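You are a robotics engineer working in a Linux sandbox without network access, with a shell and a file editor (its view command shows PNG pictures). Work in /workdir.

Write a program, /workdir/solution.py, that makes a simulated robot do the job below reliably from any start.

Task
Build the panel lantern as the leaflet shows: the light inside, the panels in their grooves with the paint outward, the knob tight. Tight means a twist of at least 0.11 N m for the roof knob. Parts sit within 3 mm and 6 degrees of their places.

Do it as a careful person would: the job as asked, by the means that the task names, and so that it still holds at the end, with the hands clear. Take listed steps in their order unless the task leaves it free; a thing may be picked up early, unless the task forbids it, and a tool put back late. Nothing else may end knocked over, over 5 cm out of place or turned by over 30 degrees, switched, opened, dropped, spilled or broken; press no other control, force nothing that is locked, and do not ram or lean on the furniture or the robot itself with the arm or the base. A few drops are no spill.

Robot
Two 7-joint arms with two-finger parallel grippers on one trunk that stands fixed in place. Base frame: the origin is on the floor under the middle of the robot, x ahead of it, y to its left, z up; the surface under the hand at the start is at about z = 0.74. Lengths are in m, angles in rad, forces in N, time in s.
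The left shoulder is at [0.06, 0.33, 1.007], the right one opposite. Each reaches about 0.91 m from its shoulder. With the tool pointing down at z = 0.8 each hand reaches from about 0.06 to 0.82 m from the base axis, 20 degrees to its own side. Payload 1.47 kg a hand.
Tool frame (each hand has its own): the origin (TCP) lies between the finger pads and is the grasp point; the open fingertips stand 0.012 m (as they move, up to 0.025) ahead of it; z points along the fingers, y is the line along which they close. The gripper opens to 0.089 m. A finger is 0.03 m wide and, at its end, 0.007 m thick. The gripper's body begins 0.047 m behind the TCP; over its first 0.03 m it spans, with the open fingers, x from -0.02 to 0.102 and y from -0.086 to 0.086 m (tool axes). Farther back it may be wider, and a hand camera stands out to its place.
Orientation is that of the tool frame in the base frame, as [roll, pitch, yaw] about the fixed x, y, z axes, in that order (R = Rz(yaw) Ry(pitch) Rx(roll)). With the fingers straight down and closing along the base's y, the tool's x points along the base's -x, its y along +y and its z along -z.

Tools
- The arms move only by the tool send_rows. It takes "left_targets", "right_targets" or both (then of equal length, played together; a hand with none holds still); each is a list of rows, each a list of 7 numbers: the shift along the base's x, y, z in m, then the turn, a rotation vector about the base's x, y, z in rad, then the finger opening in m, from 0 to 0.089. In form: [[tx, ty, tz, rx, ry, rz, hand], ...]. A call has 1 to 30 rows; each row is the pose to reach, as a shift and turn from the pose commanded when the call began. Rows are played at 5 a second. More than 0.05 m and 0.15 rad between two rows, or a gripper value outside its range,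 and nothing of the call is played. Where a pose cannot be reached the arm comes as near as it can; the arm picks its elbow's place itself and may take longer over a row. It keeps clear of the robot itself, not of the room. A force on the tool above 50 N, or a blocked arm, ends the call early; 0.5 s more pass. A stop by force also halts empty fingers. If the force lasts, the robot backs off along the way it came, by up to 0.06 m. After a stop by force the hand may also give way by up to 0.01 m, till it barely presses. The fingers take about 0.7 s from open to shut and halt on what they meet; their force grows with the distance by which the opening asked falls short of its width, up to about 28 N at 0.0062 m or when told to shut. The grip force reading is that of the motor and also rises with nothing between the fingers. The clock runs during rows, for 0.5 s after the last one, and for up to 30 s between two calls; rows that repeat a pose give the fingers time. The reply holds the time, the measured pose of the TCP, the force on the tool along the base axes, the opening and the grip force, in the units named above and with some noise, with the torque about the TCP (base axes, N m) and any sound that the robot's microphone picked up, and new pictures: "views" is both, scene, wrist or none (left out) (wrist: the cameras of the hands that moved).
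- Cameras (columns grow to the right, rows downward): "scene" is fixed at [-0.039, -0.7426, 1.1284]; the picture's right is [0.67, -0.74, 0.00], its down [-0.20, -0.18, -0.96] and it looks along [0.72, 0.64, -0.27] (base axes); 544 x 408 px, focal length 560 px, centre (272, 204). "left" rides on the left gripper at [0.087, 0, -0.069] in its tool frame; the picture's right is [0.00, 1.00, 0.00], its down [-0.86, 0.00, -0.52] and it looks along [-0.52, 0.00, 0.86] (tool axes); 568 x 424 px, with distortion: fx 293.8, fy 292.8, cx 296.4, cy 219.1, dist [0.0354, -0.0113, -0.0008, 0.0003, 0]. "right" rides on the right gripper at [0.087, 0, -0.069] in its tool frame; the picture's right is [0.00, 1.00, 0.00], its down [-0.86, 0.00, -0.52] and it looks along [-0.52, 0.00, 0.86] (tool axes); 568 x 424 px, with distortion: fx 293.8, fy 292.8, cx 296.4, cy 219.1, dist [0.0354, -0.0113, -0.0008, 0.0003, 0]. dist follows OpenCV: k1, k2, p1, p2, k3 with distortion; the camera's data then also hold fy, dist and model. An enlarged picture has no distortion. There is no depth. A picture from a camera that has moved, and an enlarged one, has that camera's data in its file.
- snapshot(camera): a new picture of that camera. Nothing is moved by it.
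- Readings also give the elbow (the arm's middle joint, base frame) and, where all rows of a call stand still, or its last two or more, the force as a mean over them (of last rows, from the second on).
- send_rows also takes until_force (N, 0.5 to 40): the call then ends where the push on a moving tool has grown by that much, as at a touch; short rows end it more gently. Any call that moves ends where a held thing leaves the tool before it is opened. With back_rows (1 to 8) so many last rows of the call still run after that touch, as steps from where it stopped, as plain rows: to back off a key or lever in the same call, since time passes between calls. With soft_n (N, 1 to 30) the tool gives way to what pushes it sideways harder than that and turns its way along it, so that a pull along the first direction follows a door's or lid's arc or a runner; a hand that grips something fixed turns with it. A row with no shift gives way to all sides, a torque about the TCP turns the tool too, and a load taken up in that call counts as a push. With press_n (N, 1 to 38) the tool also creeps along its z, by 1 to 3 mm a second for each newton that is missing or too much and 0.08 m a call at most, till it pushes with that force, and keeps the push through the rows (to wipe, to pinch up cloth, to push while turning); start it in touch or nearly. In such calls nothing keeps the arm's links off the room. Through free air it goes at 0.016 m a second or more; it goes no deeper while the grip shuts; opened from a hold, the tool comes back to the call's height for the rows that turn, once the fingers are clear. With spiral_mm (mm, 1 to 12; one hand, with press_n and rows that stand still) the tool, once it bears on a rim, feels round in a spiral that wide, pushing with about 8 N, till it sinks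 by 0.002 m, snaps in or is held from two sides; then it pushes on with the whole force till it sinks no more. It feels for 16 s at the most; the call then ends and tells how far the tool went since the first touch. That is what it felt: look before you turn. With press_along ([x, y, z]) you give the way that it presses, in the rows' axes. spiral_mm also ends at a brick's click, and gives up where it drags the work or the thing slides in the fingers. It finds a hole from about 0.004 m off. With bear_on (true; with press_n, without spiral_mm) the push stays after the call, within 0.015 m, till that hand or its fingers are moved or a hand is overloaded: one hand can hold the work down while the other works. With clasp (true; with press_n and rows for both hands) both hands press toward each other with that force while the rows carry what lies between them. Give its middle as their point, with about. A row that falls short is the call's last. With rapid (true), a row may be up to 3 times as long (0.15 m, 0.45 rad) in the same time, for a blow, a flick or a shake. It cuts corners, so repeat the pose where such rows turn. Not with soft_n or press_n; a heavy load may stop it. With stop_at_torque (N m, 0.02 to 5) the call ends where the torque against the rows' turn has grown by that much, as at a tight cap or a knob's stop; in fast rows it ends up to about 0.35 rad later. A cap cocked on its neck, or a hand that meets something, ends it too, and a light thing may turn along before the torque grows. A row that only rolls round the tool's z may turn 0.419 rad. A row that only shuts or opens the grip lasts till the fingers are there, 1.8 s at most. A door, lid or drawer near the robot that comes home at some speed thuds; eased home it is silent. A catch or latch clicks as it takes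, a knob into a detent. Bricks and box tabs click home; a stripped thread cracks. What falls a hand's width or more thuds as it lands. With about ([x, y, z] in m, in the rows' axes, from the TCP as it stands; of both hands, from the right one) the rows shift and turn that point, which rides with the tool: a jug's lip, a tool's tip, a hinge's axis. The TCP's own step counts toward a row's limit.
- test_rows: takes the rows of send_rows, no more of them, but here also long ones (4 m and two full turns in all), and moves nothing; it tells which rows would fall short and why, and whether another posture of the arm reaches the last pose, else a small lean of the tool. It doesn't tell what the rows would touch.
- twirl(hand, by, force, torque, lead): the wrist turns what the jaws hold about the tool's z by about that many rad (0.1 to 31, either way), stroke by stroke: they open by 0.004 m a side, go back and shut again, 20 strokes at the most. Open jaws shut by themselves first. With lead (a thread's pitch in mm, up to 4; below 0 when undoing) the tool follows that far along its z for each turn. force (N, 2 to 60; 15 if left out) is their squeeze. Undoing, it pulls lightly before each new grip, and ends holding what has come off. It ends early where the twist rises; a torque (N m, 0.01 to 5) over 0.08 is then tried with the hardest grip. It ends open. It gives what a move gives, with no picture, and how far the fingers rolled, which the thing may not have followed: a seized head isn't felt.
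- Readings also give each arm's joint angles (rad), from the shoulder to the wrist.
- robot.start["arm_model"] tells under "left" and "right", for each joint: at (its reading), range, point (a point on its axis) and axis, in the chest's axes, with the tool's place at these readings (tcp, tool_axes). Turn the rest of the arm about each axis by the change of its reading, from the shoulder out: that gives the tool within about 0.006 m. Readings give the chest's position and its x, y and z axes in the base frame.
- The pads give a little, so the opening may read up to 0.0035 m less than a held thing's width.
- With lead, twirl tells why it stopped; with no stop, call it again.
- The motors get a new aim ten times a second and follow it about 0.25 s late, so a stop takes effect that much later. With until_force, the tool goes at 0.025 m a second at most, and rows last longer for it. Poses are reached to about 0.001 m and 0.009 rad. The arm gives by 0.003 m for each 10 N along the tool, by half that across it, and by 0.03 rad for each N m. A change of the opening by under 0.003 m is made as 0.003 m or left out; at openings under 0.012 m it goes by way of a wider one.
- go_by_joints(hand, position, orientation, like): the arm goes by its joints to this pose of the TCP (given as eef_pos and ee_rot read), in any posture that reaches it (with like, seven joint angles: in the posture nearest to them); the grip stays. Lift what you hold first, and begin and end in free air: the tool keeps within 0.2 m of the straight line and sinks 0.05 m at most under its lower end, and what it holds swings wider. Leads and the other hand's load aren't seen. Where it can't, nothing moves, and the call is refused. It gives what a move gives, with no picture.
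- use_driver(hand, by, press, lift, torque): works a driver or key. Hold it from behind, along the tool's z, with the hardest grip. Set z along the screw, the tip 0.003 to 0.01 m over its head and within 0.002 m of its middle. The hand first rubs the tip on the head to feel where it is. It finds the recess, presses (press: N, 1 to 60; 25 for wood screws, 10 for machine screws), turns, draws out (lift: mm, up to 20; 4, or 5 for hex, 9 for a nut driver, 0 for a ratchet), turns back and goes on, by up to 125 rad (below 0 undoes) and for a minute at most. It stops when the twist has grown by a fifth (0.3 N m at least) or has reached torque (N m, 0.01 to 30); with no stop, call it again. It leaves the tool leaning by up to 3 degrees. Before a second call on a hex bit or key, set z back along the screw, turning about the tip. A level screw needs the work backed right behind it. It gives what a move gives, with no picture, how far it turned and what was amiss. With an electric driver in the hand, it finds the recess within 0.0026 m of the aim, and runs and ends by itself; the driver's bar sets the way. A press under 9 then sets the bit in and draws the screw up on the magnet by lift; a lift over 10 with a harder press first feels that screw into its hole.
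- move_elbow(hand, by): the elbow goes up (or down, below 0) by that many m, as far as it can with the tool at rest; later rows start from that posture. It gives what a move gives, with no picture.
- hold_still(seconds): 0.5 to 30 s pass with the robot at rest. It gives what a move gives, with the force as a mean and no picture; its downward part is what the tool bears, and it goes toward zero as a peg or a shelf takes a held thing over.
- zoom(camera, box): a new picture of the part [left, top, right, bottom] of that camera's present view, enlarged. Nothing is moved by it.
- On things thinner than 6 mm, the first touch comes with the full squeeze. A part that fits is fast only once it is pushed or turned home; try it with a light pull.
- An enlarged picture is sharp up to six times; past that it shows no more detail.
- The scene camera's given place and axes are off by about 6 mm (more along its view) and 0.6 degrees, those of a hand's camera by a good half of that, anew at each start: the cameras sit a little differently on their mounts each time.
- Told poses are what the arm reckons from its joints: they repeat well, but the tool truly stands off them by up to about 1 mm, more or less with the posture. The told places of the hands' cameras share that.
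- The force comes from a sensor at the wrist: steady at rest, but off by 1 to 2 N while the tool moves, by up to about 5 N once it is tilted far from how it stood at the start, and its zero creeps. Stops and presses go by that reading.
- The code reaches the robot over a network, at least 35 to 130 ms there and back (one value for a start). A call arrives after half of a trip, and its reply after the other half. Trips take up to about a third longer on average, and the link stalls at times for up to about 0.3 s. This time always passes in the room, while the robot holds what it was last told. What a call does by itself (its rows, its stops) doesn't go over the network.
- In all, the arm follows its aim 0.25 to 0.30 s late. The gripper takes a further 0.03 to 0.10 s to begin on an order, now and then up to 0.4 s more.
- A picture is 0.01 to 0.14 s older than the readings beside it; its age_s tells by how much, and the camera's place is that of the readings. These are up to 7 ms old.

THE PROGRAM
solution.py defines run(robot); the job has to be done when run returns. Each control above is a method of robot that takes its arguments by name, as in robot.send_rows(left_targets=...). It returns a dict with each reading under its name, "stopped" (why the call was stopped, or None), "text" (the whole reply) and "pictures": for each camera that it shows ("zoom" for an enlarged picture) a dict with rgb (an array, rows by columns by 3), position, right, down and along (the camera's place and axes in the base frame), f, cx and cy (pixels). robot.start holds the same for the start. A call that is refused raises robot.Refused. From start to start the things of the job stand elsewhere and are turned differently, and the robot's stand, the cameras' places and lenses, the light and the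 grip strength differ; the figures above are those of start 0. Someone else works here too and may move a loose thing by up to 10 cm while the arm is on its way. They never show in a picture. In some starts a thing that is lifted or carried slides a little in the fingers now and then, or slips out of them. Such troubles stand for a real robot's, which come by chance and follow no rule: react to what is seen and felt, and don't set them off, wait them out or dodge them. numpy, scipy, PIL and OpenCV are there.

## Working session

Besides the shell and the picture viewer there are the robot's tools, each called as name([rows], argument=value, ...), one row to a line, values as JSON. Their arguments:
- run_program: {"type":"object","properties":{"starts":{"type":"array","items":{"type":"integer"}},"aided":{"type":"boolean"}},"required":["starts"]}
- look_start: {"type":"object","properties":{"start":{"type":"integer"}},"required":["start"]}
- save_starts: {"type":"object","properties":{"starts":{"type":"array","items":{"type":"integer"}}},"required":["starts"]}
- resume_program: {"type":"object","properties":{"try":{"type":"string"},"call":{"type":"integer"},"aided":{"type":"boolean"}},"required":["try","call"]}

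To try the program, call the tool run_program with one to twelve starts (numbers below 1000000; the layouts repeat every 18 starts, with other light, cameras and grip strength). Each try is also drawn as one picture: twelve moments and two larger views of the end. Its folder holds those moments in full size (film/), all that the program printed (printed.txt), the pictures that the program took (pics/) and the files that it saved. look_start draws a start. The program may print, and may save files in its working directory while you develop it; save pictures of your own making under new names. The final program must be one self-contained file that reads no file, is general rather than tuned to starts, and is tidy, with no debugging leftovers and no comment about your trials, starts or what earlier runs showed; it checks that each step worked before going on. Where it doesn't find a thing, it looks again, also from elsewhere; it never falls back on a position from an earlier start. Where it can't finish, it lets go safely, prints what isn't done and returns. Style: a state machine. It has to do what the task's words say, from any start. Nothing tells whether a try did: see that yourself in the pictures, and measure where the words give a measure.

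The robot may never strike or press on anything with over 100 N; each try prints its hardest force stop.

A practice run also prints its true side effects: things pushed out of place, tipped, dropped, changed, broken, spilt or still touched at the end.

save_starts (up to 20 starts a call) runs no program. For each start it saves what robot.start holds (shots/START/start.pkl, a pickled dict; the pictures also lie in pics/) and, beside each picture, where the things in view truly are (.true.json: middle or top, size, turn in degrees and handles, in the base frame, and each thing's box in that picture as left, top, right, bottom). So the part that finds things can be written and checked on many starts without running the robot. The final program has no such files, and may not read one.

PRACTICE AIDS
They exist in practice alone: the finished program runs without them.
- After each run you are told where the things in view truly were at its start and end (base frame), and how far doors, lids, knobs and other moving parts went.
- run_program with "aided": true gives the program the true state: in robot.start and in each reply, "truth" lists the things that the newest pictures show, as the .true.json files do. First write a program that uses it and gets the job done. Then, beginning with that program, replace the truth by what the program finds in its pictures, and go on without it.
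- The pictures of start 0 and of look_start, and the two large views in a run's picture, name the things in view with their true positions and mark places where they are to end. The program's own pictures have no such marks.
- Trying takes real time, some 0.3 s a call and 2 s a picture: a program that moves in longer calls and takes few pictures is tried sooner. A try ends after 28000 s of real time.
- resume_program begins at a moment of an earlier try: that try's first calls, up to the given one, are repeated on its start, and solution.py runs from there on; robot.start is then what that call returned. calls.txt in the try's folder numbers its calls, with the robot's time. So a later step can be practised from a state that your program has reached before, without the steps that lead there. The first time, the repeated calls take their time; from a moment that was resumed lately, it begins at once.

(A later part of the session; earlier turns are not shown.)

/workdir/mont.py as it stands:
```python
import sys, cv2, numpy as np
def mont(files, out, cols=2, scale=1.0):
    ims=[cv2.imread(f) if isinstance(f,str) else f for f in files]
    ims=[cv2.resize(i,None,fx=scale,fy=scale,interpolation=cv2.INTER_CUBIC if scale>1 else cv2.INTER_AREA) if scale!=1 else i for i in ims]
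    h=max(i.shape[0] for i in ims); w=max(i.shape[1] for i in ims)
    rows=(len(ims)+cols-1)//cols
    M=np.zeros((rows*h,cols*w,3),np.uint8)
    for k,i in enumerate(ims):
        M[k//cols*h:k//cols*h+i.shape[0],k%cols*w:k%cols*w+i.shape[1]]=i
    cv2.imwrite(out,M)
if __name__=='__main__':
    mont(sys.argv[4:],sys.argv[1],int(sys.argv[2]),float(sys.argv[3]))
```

View /workdir/pics/a.png

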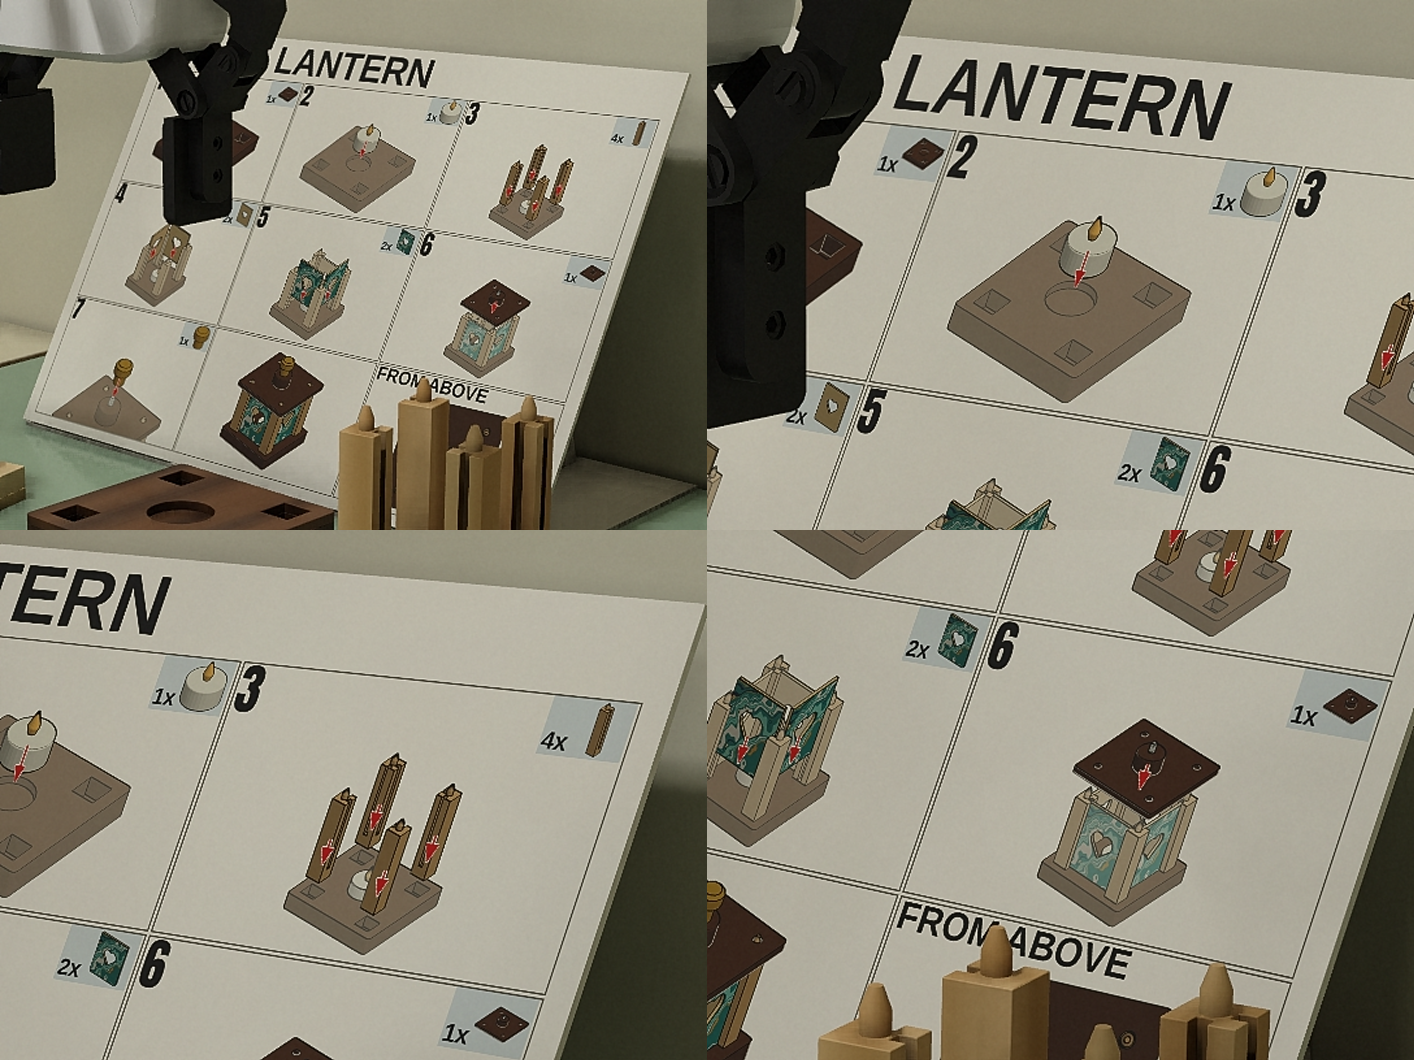

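View /workdir/pics/b.png

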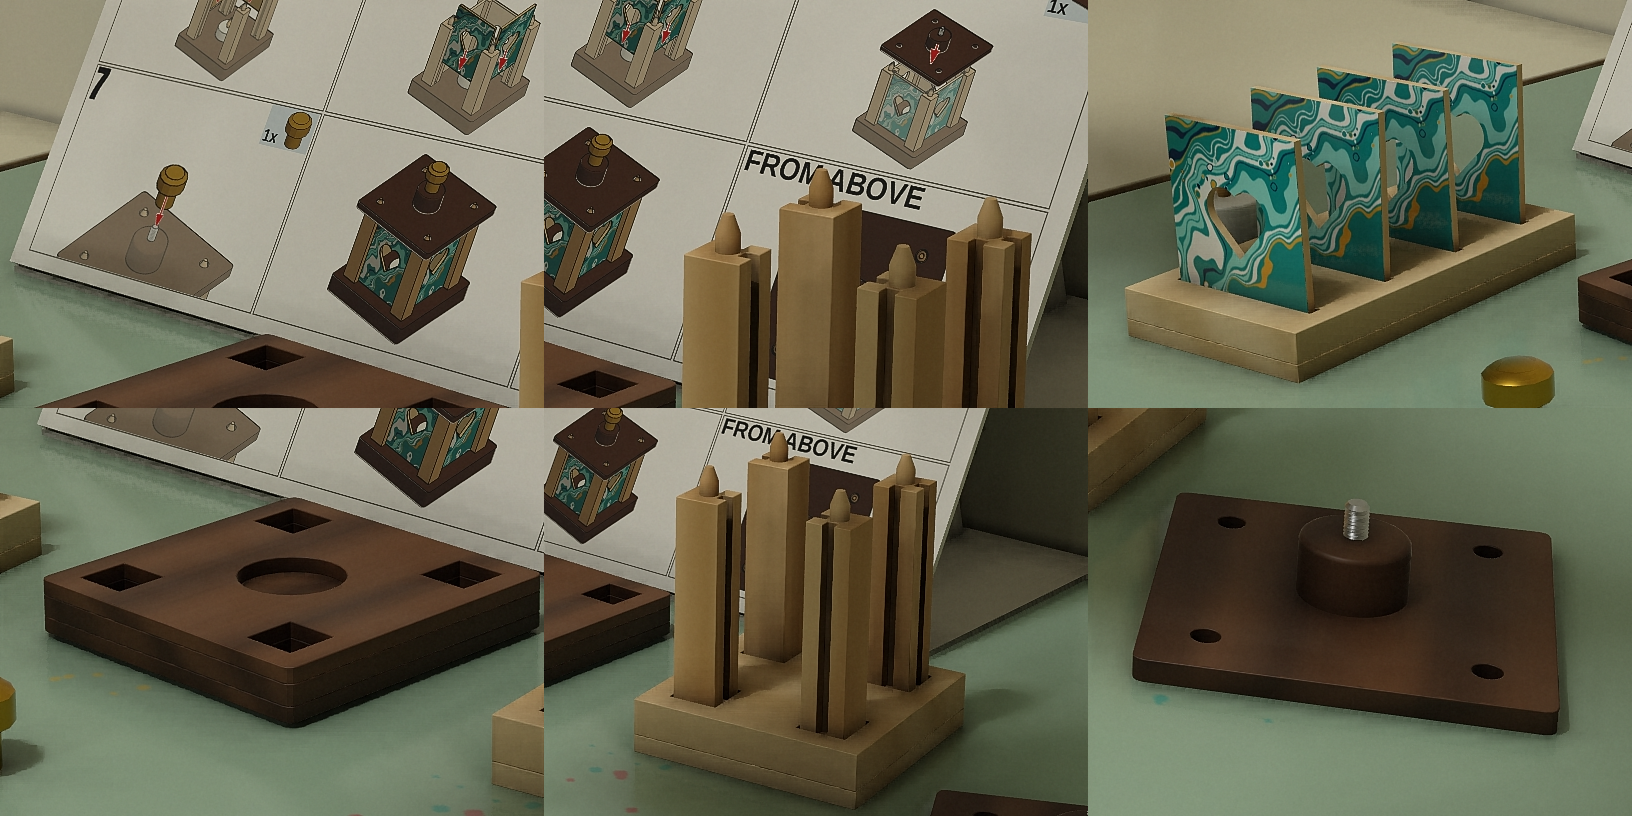

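```bash
cd /workdir && python3 mont.py pics/a.png 3 1 $(for i in 0 1 2 3 4 5 6 7 8; do echo shots/$i/pics/000_scene.png; done); python3 mont.py pics/b.png 3 1 $(for i in 9 10 11 12 13 14 15 16 17; do echo shots/$i/pics/000_scene.png; done)
python3 - <<'EOF'
import json,pickle,glob
for s in range(18):
    th={}
    st=pickle.load(open(f'shots/{s}/start.pkl','rb'))
    print('==',s,st['left_eef_pos'],st['right_eef_pos'],st['chest position'],st['chest axes'][0], st['pictures']['scene']['position'],st['pictures']['scene']['f'], st['pictures']['left']['f'])
    for c in('scene','left','right'):
        for t in json.load(open(f'shots/{s}/pics/000_{c}.true.json'))['things']:
            th[(t['name'],tuple(t['centre']))]=t
    for k in sorted(th):
        t=th[k]; print('  ',t['name'],t['centre'],t['size'],t['yaw'],t['tilt'])
EOF
```

```text
== 0 [0.429, 0.1739, 1.012] [0.4665, -0.2235, 1.0107] [0.0001, -0.0001, 1.0071] [1.0, -0.0002, 0.0] [-0.039  -0.7426  1.1284] 560.5 293.8
   battery tea light [0.614, 0.244, 0.758] [0.038, 0.038, 0.037] 39.0 0
   grooved post [0.673, -0.194, 0.806] [0.02, 0.02, 0.116] -82.0 0
   grooved post [0.681, -0.253, 0.806] [0.02, 0.02, 0.116] 98.0 0
   grooved post [0.733, -0.186, 0.806] [0.02, 0.02, 0.116] 8.0 0
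   grooved post [0.741, -0.245, 0.806] [0.02, 0.02, 0.116] -172.0 0
   lantern base [0.704, -0.036, 0.751] [0.128, 0.128, 0.022] 178.0 0
   lantern roof [0.657, -0.386, 0.76] [0.128, 0.128, 0.04] 26.0 0
   post block [0.707, -0.22, 0.752] [0.104, 0.104, 0.024] -82.0 0
   poured panel [0.537, 0.118, 0.792] [0.075, 0.004, 0.088] -81.0 1
   poured panel [0.584, 0.126, 0.792] [0.075, 0.004, 0.088] -81.0 1
   poured panel [0.626, 0.133, 0.792] [0.075, 0.004, 0.088] -81.0 1
   poured panel [0.673, 0.14, 0.792] [0.075, 0.004, 0.088] -81.0 1
   roof knob [0.549, -0.041, 0.754] [0.028, 0.028, 0.029] -74.0 0
   slotted block [0.605, 0.129, 0.751] [0.1, 0.18, 0.022] -81.0 0
== 1 [0.4551, 0.0867, 1.0442] [0.3185, -0.6359, 1.0609] [0.0001, 0.0002, 1.0069] [1.0, -0.0002, 0.0] [0.3569 0.6954 1.2362] 560.5 293.8
   battery tea light [0.755, 0.22, 0.758] [0.038, 0.038, 0.037] 136.0 0
   drying rack [-0.01, -0.748, 0.879] [0.42, 0.34, 0.018] 180.0 0
   grooved post [0.673, -0.253, 0.806] [0.02, 0.02, 0.116] -84.0 0
   grooved post [0.679, -0.313, 0.806] [0.02, 0.02, 0.116] 96.0 0
   grooved post [0.733, -0.247, 0.806] [0.02, 0.02, 0.116] 6.0 0
   grooved post [0.739, -0.307, 0.806] [0.02, 0.02, 0.116] -174.0 0
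   lantern base [0.645, -0.109, 0.751] [0.128, 0.128, 0.022] 6.0 0
   lantern roof [0.556, -0.303, 0.76] [0.128, 0.128, 0.04] -7.0 0
   poured panel [0.541, 0.066, 0.792] [0.075, 0.004, 0.088] -83.0 1
   poured panel [0.588, 0.072, 0.792] [0.075, 0.004, 0.088] -83.0 1
   poured panel [0.63, 0.077, 0.792] [0.075, 0.004, 0.088] -83.0 1
   poured panel [0.677, 0.083, 0.792] [0.075, 0.004, 0.088] -83.0 1
   roof knob [0.699, -0.471, 0.754] [0.028, 0.028, 0.029] -43.0 0
   slotted block [0.609, 0.075, 0.751] [0.1, 0.18, 0.022] -83.0 0
== 2 [0.3742, 0.1148, 1.0887] [0.3464, -0.61, 1.0557] [0.0001, -0.0001, 1.0069] [1.0, -0.0002, 0.0] [0.3899 0.7361 1.182 ] 538.8 293.8
   battery tea light [0.625, 0.255, 0.758] [0.038, 0.038, 0.037] 122.0 0
   drying rack [-0.06, -0.698, 0.879] [0.42, 0.34, 0.018] 180.0 0
   grooved post [0.662, -0.267, 0.806] [0.02, 0.02, 0.116] 89.0 0
   grooved post [0.663, -0.207, 0.806] [0.02, 0.02, 0.116] -91.0 0
   grooved post [0.722, -0.268, 0.806] [0.02, 0.02, 0.116] 179.0 0
   grooved post [0.723, -0.208, 0.806] [0.02, 0.02, 0.116] -1.0 0
   lantern base [0.643, -0.03, 0.751] [0.128, 0.128, 0.022] -66.0 0
   lantern roof [0.552, -0.272, 0.76] [0.128, 0.128, 0.04] 88.0 0
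   poured panel [0.564, 0.13, 0.792] [0.075, 0.004, 0.088] -94.0 1
   poured panel [0.611, 0.127, 0.792] [0.075, 0.004, 0.088] -94.0 1
   poured panel [0.654, 0.124, 0.792] [0.075, 0.004, 0.088] -94.0 1
   poured panel [0.701, 0.121, 0.792] [0.075, 0.004, 0.088] -94.0 1
   roof knob [0.632, -0.414, 0.754] [0.028, 0.028, 0.029] 172.0 0
   slotted block [0.632, 0.125, 0.751] [0.1, 0.18, 0.022] -94.0 0
== 3 [0.4155, 0.2039, 1.0326] [0.4105, -0.2137, 1.0528] [-0.0001, 0.0001, 1.0069] [1.0, -0.0002, 0.0] [ 0.1696 -0.8369  1.2181] 560.5 293.8
   battery tea light [0.723, 0.277, 0.758] [0.038, 0.038, 0.037] 86.0 0
   grooved post [0.633, -0.243, 0.806] [0.02, 0.02, 0.116] 90.0 0
   grooved post [0.633, -0.183, 0.806] [0.02, 0.02, 0.116] -90.0 0
   grooved post [0.693, -0.243, 0.806] [0.02, 0.02, 0.116] -180.0 0
   grooved post [0.693, -0.183, 0.806] [0.02, 0.02, 0.116] 0.0 0
   lantern base [0.574, -0.025, 0.751] [0.128, 0.128, 0.022] 171.0 0
   lantern roof [0.565, -0.362, 0.76] [0.128, 0.128, 0.04] -14.0 0
   post block [0.663, -0.213, 0.752] [0.104, 0.104, 0.024] -90.0 0
   poured panel [0.499, 0.188, 0.792] [0.075, 0.004, 0.088] -102.0 1
   poured panel [0.545, 0.178, 0.792] [0.075, 0.004, 0.088] -102.0 1
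   poured panel [0.587, 0.169, 0.792] [0.075, 0.004, 0.088] -102.0 1
   poured panel [0.633, 0.16, 0.792] [0.075, 0.004, 0.088] -102.0 1
   roof knob [0.729, -0.324, 0.754] [0.028, 0.028, 0.029] 134.0 0
   slotted block [0.566, 0.174, 0.751] [0.1, 0.18, 0.022] -102.0 0
== 4 [0.4893, 0.2132, 0.9935] [0.3915, -0.2467, 1.0912] [-0.0, -0.0001, 1.007] [1.0, -0.0002, 0.0] [ 0.0902 -0.6196  1.1477] 505.9 293.8
   battery tea light [0.524, 0.0, 0.758] [0.038, 0.038, 0.037] 5.0 0
   grooved post [0.706, -0.298, 0.806] [0.02, 0.02, 0.116] -87.0 0
   grooved post [0.709, -0.358, 0.806] [0.02, 0.02, 0.116] 93.0 0
   grooved post [0.766, -0.295, 0.806] [0.02, 0.02, 0.116] 3.0 0
   grooved post [0.769, -0.354, 0.806] [0.02, 0.02, 0.116] -177.0 0
   lantern base [0.698, -0.075, 0.751] [0.128, 0.128, 0.022] -70.0 0
   lantern roof [0.586, -0.309, 0.76] [0.128, 0.128, 0.04] -87.0 0
   poured panel [0.635, 0.147, 0.792] [0.075, 0.004, 0.088] -103.0 1
   poured panel [0.681, 0.137, 0.792] [0.075, 0.004, 0.088] -103.0 1
   poured panel [0.722, 0.127, 0.792] [0.075, 0.004, 0.088] -103.0 1
   poured panel [0.768, 0.117, 0.792] [0.075, 0.004, 0.088] -103.0 1
   roof knob [0.502, -0.149, 0.754] [0.028, 0.028, 0.029] 77.0 0
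   slotted block [0.701, 0.132, 0.751] [0.1, 0.18, 0.022] -103.0 0
== 5 [0.4396, 0.1442, 1.0097] [0.3531, -0.6026, 1.0569] [0.0002, 0.0001, 1.0069] [1.0, -0.0002, 0.0] [0.1965 0.6469 1.1077] 560.5 293.8
   battery tea light [0.747, 0.016, 0.758] [0.038, 0.038, 0.037] -132.0 0
   grooved post [0.657, -0.255, 0.806] [0.02, 0.02, 0.116] -83.0 0
   grooved post [0.664, -0.314, 0.806] [0.02, 0.02, 0.116] 97.0 0
   grooved post [0.717, -0.248, 0.806] [0.02, 0.02, 0.116] 7.0 0
   grooved post [0.724, -0.307, 0.806] [0.02, 0.02, 0.116] -173.0 0
   lantern base [0.601, -0.025, 0.751] [0.128, 0.128, 0.022] 39.0 0
   lantern roof [0.524, -0.356, 0.76] [0.128, 0.128, 0.04] 118.0 0
   poured panel [0.557, 0.193, 0.792] [0.075, 0.004, 0.088] -97.0 1
   poured panel [0.604, 0.187, 0.792] [0.075, 0.004, 0.088] -97.0 1
   poured panel [0.646, 0.182, 0.792] [0.075, 0.004, 0.088] -97.0 1
   poured panel [0.693, 0.176, 0.792] [0.075, 0.004, 0.088] -97.0 1
   roof knob [0.557, -0.204, 0.754] [0.028, 0.028, 0.029] -72.0 0
   slotted block [0.625, 0.185, 0.751] [0.1, 0.18, 0.022] -97.0 0
== 6 [0.4384, 0.1473, 1.0571] [0.3538, -0.6019, 1.0361] [-0.0, -0.0, 1.007] [1.0, -0.0002, 0.0] [0.2446 0.9288 1.4348] 560.5 293.8
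   battery tea light [0.466, 0.024, 0.758] [0.038, 0.038, 0.037] -72.0 0
   grooved post [0.679, -0.258, 0.806] [0.02, 0.02, 0.116] 71.0 0
   grooved post [0.699, -0.201, 0.806] [0.02, 0.02, 0.116] -109.0 0
   grooved post [0.736, -0.277, 0.806] [0.02, 0.02, 0.116] 161.0 0
   grooved post [0.755, -0.22, 0.806] [0.02, 0.02, 0.116] -19.0 0
   lantern base [0.605, -0.035, 0.751] [0.128, 0.128, 0.022] -99.0 0
   lantern roof [0.546, -0.288, 0.76] [0.128, 0.128, 0.04] 62.0 0
   poured panel [0.527, 0.148, 0.792] [0.075, 0.004, 0.088] -72.0 1
   poured panel [0.572, 0.163, 0.792] [0.075, 0.004, 0.088] -72.0 1
   poured panel [0.613, 0.176, 0.792] [0.075, 0.004, 0.088] -72.0 1
   poured panel [0.657, 0.191, 0.792] [0.075, 0.004, 0.088] -72.0 1
   roof knob [0.721, -0.083, 0.754] [0.028, 0.028, 0.029] -58.0 0
   slotted block [0.592, 0.169, 0.751] [0.1, 0.18, 0.022] -72.0 0
== 7 [0.3697, 0.1296, 1.0901] [0.4281, -0.1765, 1.0017] [0.0002, -0.0, 1.0071] [1.0, -0.0002, 0.0] [0.2528 0.6899 1.048 ] 560.5 293.8
   battery tea light [0.507, 0.06, 0.758] [0.038, 0.038, 0.037] 95.0 0
   grooved post [0.673, -0.251, 0.806] [0.02, 0.02, 0.116] 90.0 0
   grooved post [0.673, -0.191, 0.806] [0.02, 0.02, 0.116] -90.0 0
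   grooved post [0.733, -0.25, 0.806] [0.02, 0.02, 0.116] -180.0 0
   grooved post [0.733, -0.19, 0.806] [0.02, 0.02, 0.116] 0.0 0
   lantern base [0.681, -0.02, 0.751] [0.128, 0.128, 0.022] 11.0 0
   lantern roof [0.527, -0.326, 0.76] [0.128, 0.128, 0.04] 132.0 0
   post block [0.703, -0.22, 0.752] [0.104, 0.104, 0.024] -90.0 0
   poured panel [0.549, 0.215, 0.792] [0.075, 0.004, 0.088] -118.0 1
   poured panel [0.591, 0.193, 0.792] [0.075, 0.004, 0.088] -118.0 1
   poured panel [0.629, 0.174, 0.792] [0.075, 0.004, 0.088] -118.0 1
   poured panel [0.671, 0.152, 0.792] [0.075, 0.004, 0.088] -118.0 1
   roof knob [0.603, -0.155, 0.754] [0.028, 0.028, 0.029] -156.0 0
   slotted block [0.61, 0.183, 0.751] [0.1, 0.18, 0.022] -118.0 0
== 8 [0.4304, 0.1704, 1.074] [0.4858, -0.2497, 1.006] [-0.0002, 0.0001, 1.007] [1.0, -0.0002, 0.0] [0.0323 0.5271 1.1924] 560.5 293.8
   battery tea light [0.5, -0.096, 0.758] [0.038, 0.038, 0.037] -17.0 0
   grooved post [0.675, -0.222, 0.806] [0.02, 0.02, 0.116] -86.0 0
   grooved post [0.679, -0.282, 0.806] [0.02, 0.02, 0.116] 94.0 0
   grooved post [0.735, -0.218, 0.806] [0.02, 0.02, 0.116] 4.0 0
   grooved post [0.739, -0.278, 0.806] [0.02, 0.02, 0.116] -176.0 0
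   lantern base [0.664, -0.064, 0.751] [0.128, 0.128, 0.022] 115.0 0
   lantern roof [0.548, -0.361, 0.76] [0.128, 0.128, 0.04] -119.0 0
   post block [0.707, -0.25, 0.752] [0.104, 0.104, 0.024] -86.0 0
   poured panel [0.572, 0.19, 0.792] [0.075, 0.004, 0.088] -120.0 1
   poured panel [0.613, 0.167, 0.792] [0.075, 0.004, 0.088] -120.0 1
   poured panel [0.65, 0.145, 0.792] [0.075, 0.004, 0.088] -120.0 1
   poured panel [0.691, 0.122, 0.792] [0.075, 0.004, 0.088] -120.0 1
   roof knob [0.816, -0.411, 0.754] [0.028, 0.028, 0.029] 58.0 0
   slotted block [0.632, 0.156, 0.751] [0.1, 0.18, 0.022] -120.0 0
== 9 [0.352, 0.6036, 0.9986] [0.3537, -0.6021, 1.0665] [-0.0001, 0.0001, 1.007] [1.0, -0.0002, 0.0] [-0.1135 -0.7679  1.3215] 560.5 293.8
   battery tea light [0.479, 0.265, 0.758] [0.038, 0.038, 0.037] -89.0 0
   grooved post [0.608, -0.225, 0.806] [0.02, 0.02, 0.116] -79.0 0
   grooved post [0.619, -0.284, 0.806] [0.02, 0.02, 0.116] 101.0 0
   grooved post [0.667, -0.214, 0.806] [0.02, 0.02, 0.116] 11.0 0
   grooved post [0.678, -0.273, 0.806] [0.02, 0.02, 0.116] -169.0 0
   lantern base [0.629, -0.02, 0.751] [0.128, 0.128, 0.022] -168.0 0
   lantern roof [0.489, -0.316, 0.76] [0.128, 0.128, 0.04] 93.0 0
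   peg board [0.618, 0.715, 0.753] [0.128, 0.14, 0.027] -90.0 0
   poured panel [0.576, 0.14, 0.792] [0.075, 0.004, 0.088] -67.0 1
   poured panel [0.62, 0.158, 0.792] [0.075, 0.004, 0.088] -67.0 1
   poured panel [0.659, 0.175, 0.792] [0.075, 0.004, 0.088] -67.0 1
   poured panel [0.703, 0.193, 0.792] [0.075, 0.004, 0.088] -67.0 1
   roof knob [0.663, -0.399, 0.754] [0.028, 0.028, 0.029] -88.0 0
== 10 [0.4416, 0.1386, 1.0577] [0.3502, -0.606, 1.0924] [0.0001, -0.0001, 1.0069] [1.0, -0.0002, 0.0] [ 0.0363 -0.8825  1.2765] 560.5 293.8
   battery tea light [0.478, 0.125, 0.758] [0.038, 0.038, 0.037] -147.0 0
   grooved post [0.66, -0.208, 0.806] [0.02, 0.02, 0.116] -85.0 0
   grooved post [0.665, -0.268, 0.806] [0.02, 0.02, 0.116] 95.0 0
   grooved post [0.72, -0.203, 0.806] [0.02, 0.02, 0.116] 5.0 0
   grooved post [0.725, -0.263, 0.806] [0.02, 0.02, 0.116] -175.0 0
   lantern base [0.652, -0.023, 0.751] [0.128, 0.128, 0.022] -109.0 0
   lantern roof [0.521, -0.246, 0.76] [0.128, 0.128, 0.04] 16.0 0
   poured panel [0.595, 0.15, 0.792] [0.075, 0.004, 0.088] -98.0 1
   poured panel [0.642, 0.143, 0.792] [0.075, 0.004, 0.088] -98.0 1
   poured panel [0.685, 0.137, 0.792] [0.075, 0.004, 0.088] -98.0 1
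   poured panel [0.731, 0.13, 0.792] [0.075, 0.004, 0.088] -98.0 1
   roof knob [0.753, -0.35, 0.754] [0.028, 0.028, 0.029] 25.0 0
   slotted block [0.663, 0.14, 0.751] [0.1, 0.18, 0.022] -98.0 0
== 11 [0.4605, 0.2602, 1.0693] [0.4501, -0.668, 1.0684] [-0.0002, -0.0, 1.0068] [1.0, -0.0002, 0.0] [0.309  0.7069 1.106 ] 560.5 293.8
   battery tea light [0.59, 0.259, 0.758] [0.038, 0.038, 0.037] 178.0 0
   grooved post [0.657, -0.17, 0.806] [0.02, 0.02, 0.116] -88.0 0
   grooved post [0.659, -0.23, 0.806] [0.02, 0.02, 0.116] 92.0 0
   grooved post [0.717, -0.168, 0.806] [0.02, 0.02, 0.116] 2.0 0
   grooved post [0.719, -0.228, 0.806] [0.02, 0.02, 0.116] -178.0 0
   lantern base [0.55, 0.006, 0.751] [0.128, 0.128, 0.022] -79.0 0
   lantern roof [0.571, -0.392, 0.76] [0.128, 0.128, 0.04] 5.0 0
   poured panel [0.504, 0.166, 0.792] [0.075, 0.004, 0.088] -94.0 1
   poured panel [0.551, 0.163, 0.792] [0.075, 0.004, 0.088] -94.0 1
   poured panel [0.593, 0.16, 0.792] [0.075, 0.004, 0.088] -94.0 1
   poured panel [0.641, 0.157, 0.792] [0.075, 0.004, 0.088] -94.0 1
   roof knob [0.658, -0.093, 0.754] [0.028, 0.028, 0.029] 75.0 0
   slotted block [0.572, 0.162, 0.751] [0.1, 0.18, 0.022] -94.0 0
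== 12 [0.557, 0.195, 0.9833] [0.4038, -0.2266, 1.0874] [0.0, -0.0, 1.0069] [1.0, -0.0002, 0.0] [ 0.4375 -0.9195  1.1993] 496.6 293.8
   battery tea light [0.524, 0.01, 0.758] [0.038, 0.038, 0.037] -82.0 0
   grooved post [0.718, -0.256, 0.806] [0.02, 0.02, 0.116] 87.0 0
   grooved post [0.721, -0.196, 0.806] [0.02, 0.02, 0.116] -93.0 0
   grooved post [0.778, -0.259, 0.806] [0.02, 0.02, 0.116] 177.0 0
   grooved post [0.781, -0.2, 0.806] [0.02, 0.02, 0.116] -3.0 0
   lantern base [0.651, -0.071, 0.751] [0.128, 0.128, 0.022] -82.0 0
   lantern roof [0.559, -0.419, 0.76] [0.128, 0.128, 0.04] -123.0 0
   poured panel [0.613, 0.136, 0.792] [0.075, 0.004, 0.088] -117.0 1
   poured panel [0.655, 0.115, 0.792] [0.075, 0.004, 0.088] -117.0 1
   poured panel [0.693, 0.096, 0.792] [0.075, 0.004, 0.088] -117.0 1
   poured panel [0.735, 0.075, 0.792] [0.075, 0.004, 0.088] -117.0 1
   roof knob [0.743, -0.412, 0.754] [0.028, 0.028, 0.029] -36.0 0
   slotted block [0.674, 0.106, 0.751] [0.1, 0.18, 0.022] -117.0 0
== 13 [0.4493, 0.1119, 1.0237] [0.4113, -0.212, 1.0576] [-0.0, -0.0001, 1.007] [1.0, -0.0002, 0.0] [ 0.0587 -0.8453  1.1101] 528.7 293.8
   battery tea light [0.611, 0.225, 0.758] [0.038, 0.038, 0.037] 18.0 0
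   grooved post [0.699, -0.232, 0.806] [0.02, 0.02, 0.116] -81.0 0
   grooved post [0.709, -0.292, 0.806] [0.02, 0.02, 0.116] 99.0 0
   grooved post [0.758, -0.223, 0.806] [0.02, 0.02, 0.116] 9.0 0
   grooved post [0.768, -0.282, 0.806] [0.02, 0.02, 0.116] -171.0 0
   lantern base [0.567, -0.204, 0.751] [0.128, 0.128, 0.022] -20.0 0
   lantern roof [0.613, -0.47, 0.76] [0.128, 0.128, 0.04] 7.0 0
   post block [0.734, -0.257, 0.752] [0.104, 0.104, 0.024] -81.0 0
   poured panel [0.607, 0.113, 0.792] [0.075, 0.004, 0.088] -122.0 1
   poured panel [0.646, 0.087, 0.792] [0.075, 0.004, 0.088] -122.0 1
   poured panel [0.683, 0.064, 0.792] [0.075, 0.004, 0.088] -122.0 1
   poured panel [0.723, 0.039, 0.792] [0.075, 0.004, 0.088] -122.0 1
   roof knob [0.619, -0.33, 0.754] [0.028, 0.028, 0.029] -112.0 0
   slotted block [0.665, 0.076, 0.751] [0.1, 0.18, 0.022] -122.0 0
== 14 [0.4878, 0.217, 1.0008] [0.4474, -0.1192, 1.0414] [0.0, 0.0003, 1.007] [1.0, 0.0, 0.0] [ 0.1852 -0.7749  1.2641] 528.2 293.8
   battery tea light [0.69, -0.009, 0.758] [0.038, 0.038, 0.037] 163.0 0
   grooved post [0.619, -0.135, 0.806] [0.02, 0.02, 0.116] 82.0 0
   grooved post [0.627, -0.076, 0.806] [0.02, 0.02, 0.116] -98.0 0
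   grooved post [0.678, -0.143, 0.806] [0.02, 0.02, 0.116] 172.0 0
   grooved post [0.686, -0.084, 0.806] [0.02, 0.02, 0.116] -8.0 0
   lantern base [0.508, -0.018, 0.751] [0.128, 0.128, 0.022] 83.0 0
   lantern roof [0.496, -0.192, 0.76] [0.128, 0.128, 0.04] -89.0 0
   post block [0.652, -0.11, 0.752] [0.104, 0.104, 0.024] -98.0 0
   poured panel [0.518, 0.204, 0.792] [0.075, 0.004, 0.088] -106.0 1
   poured panel [0.563, 0.191, 0.792] [0.075, 0.004, 0.088] -106.0 1
   poured panel [0.604, 0.18, 0.792] [0.075, 0.004, 0.088] -106.0 1
   poured panel [0.65, 0.167, 0.792] [0.075, 0.004, 0.088] -106.0 1
   roof knob [0.759, -0.339, 0.754] [0.028, 0.028, 0.029] 71.0 0
   slotted block [0.584, 0.186, 0.751] [0.1, 0.18, 0.022] -106.0 0
== 15 [0.4464, 0.1217, 1.01] [0.3837, -0.2588, 1.0927] [0.0001, 0.0001, 1.007] [1.0, -0.0002, 0.0] [0.2376 1.0098 1.3113] 560.5 293.8
   battery tea light [0.622, 0.224, 0.758] [0.038, 0.038, 0.037] 94.0 0
   grooved post [0.659, -0.229, 0.806] [0.02, 0.02, 0.116] -87.0 0
   grooved post [0.662, -0.288, 0.806] [0.02, 0.02, 0.116] 93.0 0
   grooved post [0.719, -0.225, 0.806] [0.02, 0.02, 0.116] 3.0 0
   grooved post [0.722, -0.285, 0.806] [0.02, 0.02, 0.116] -177.0 0
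   lantern base [0.584, -0.095, 0.751] [0.128, 0.128, 0.022] -10.0 0
   lantern roof [0.53, -0.348, 0.76] [0.128, 0.128, 0.04] -139.0 0
   poured panel [0.5, 0.067, 0.792] [0.075, 0.004, 0.088] -87.0 1
   poured panel [0.547, 0.07, 0.792] [0.075, 0.004, 0.088] -87.0 1
   poured panel [0.59, 0.073, 0.792] [0.075, 0.004, 0.088] -87.0 1
   poured panel [0.637, 0.075, 0.792] [0.075, 0.004, 0.088] -87.0 1
   roof knob [0.708, -0.352, 0.754] [0.028, 0.028, 0.029] -92.0 0
   slotted block [0.569, 0.071, 0.751] [0.1, 0.18, 0.022] -87.0 0
== 16 [0.3588, 0.1576, 1.0888] [0.4412, -0.1402, 1.0296] [0.0001, -0.0001, 1.0068] [1.0, -0.0002, 0.0] [0.0999 0.6186 1.0702] 560.5 293.8
   battery tea light [0.497, 0.18, 0.758] [0.038, 0.038, 0.037] 86.0 0
   grooved post [0.594, -0.229, 0.806] [0.02, 0.02, 0.116] 89.0 0
   grooved post [0.595, -0.169, 0.806] [0.02, 0.02, 0.116] -91.0 0
   grooved post [0.654, -0.23, 0.806] [0.02, 0.02, 0.116] 179.0 0
   grooved post [0.655, -0.17, 0.806] [0.02, 0.02, 0.116] -1.0 0
   lantern base [0.538, 0.01, 0.751] [0.128, 0.128, 0.022] -92.0 0
   lantern roof [0.69, -0.438, 0.76] [0.128, 0.128, 0.04] -140.0 0
   post block [0.624, -0.199, 0.752] [0.104, 0.104, 0.024] -91.0 0
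   poured panel [0.586, 0.154, 0.792] [0.075, 0.004, 0.088] -87.0 1
   poured panel [0.633, 0.157, 0.792] [0.075, 0.004, 0.088] -87.0 1
   poured panel [0.676, 0.159, 0.792] [0.075, 0.004, 0.088] -87.0 1
   poured panel [0.723, 0.162, 0.792] [0.075, 0.004, 0.088] -87.0 1
   roof knob [0.527, -0.343, 0.754] [0.028, 0.028, 0.029] -169.0 0
   slotted block [0.655, 0.158, 0.751] [0.1, 0.18, 0.022] -87.0 0
== 17 [0.4485, 0.1142, 1.0179] [0.3378, -0.6187, 1.0228] [-0.0001, -0.0001, 1.0071] [1.0, -0.0002, 0.0] [0.3209 0.6282 1.1412] 560.5 293.8
   battery tea light [0.492, 0.015, 0.758] [0.038, 0.038, 0.037] 73.0 0
   grooved post [0.638, -0.281, 0.806] [0.02, 0.02, 0.116] 64.0 0
   grooved post [0.664, -0.227, 0.806] [0.02, 0.02, 0.116] -116.0 0
   grooved post [0.692, -0.307, 0.806] [0.02, 0.02, 0.116] 154.0 0
   grooved post [0.718, -0.253, 0.806] [0.02, 0.02, 0.116] -26.0 0
   lantern base [0.64, -0.065, 0.751] [0.128, 0.128, 0.022] 141.0 0
   lantern roof [0.502, -0.364, 0.76] [0.128, 0.128, 0.04] 43.0 0
   poured panel [0.573, 0.098, 0.792] [0.075, 0.004, 0.088] -72.0 1
   poured panel [0.618, 0.112, 0.792] [0.075, 0.004, 0.088] -72.0 1
   poured panel [0.658, 0.125, 0.792] [0.075, 0.004, 0.088] -72.0 1
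   poured panel [0.703, 0.14, 0.792] [0.075, 0.004, 0.088] -72.0 1
   roof knob [0.695, -0.388, 0.754] [0.028, 0.028, 0.029] 4.0 0
   slotted block [0.638, 0.119, 0.751] [0.1, 0.18, 0.022] -72.0 0
```

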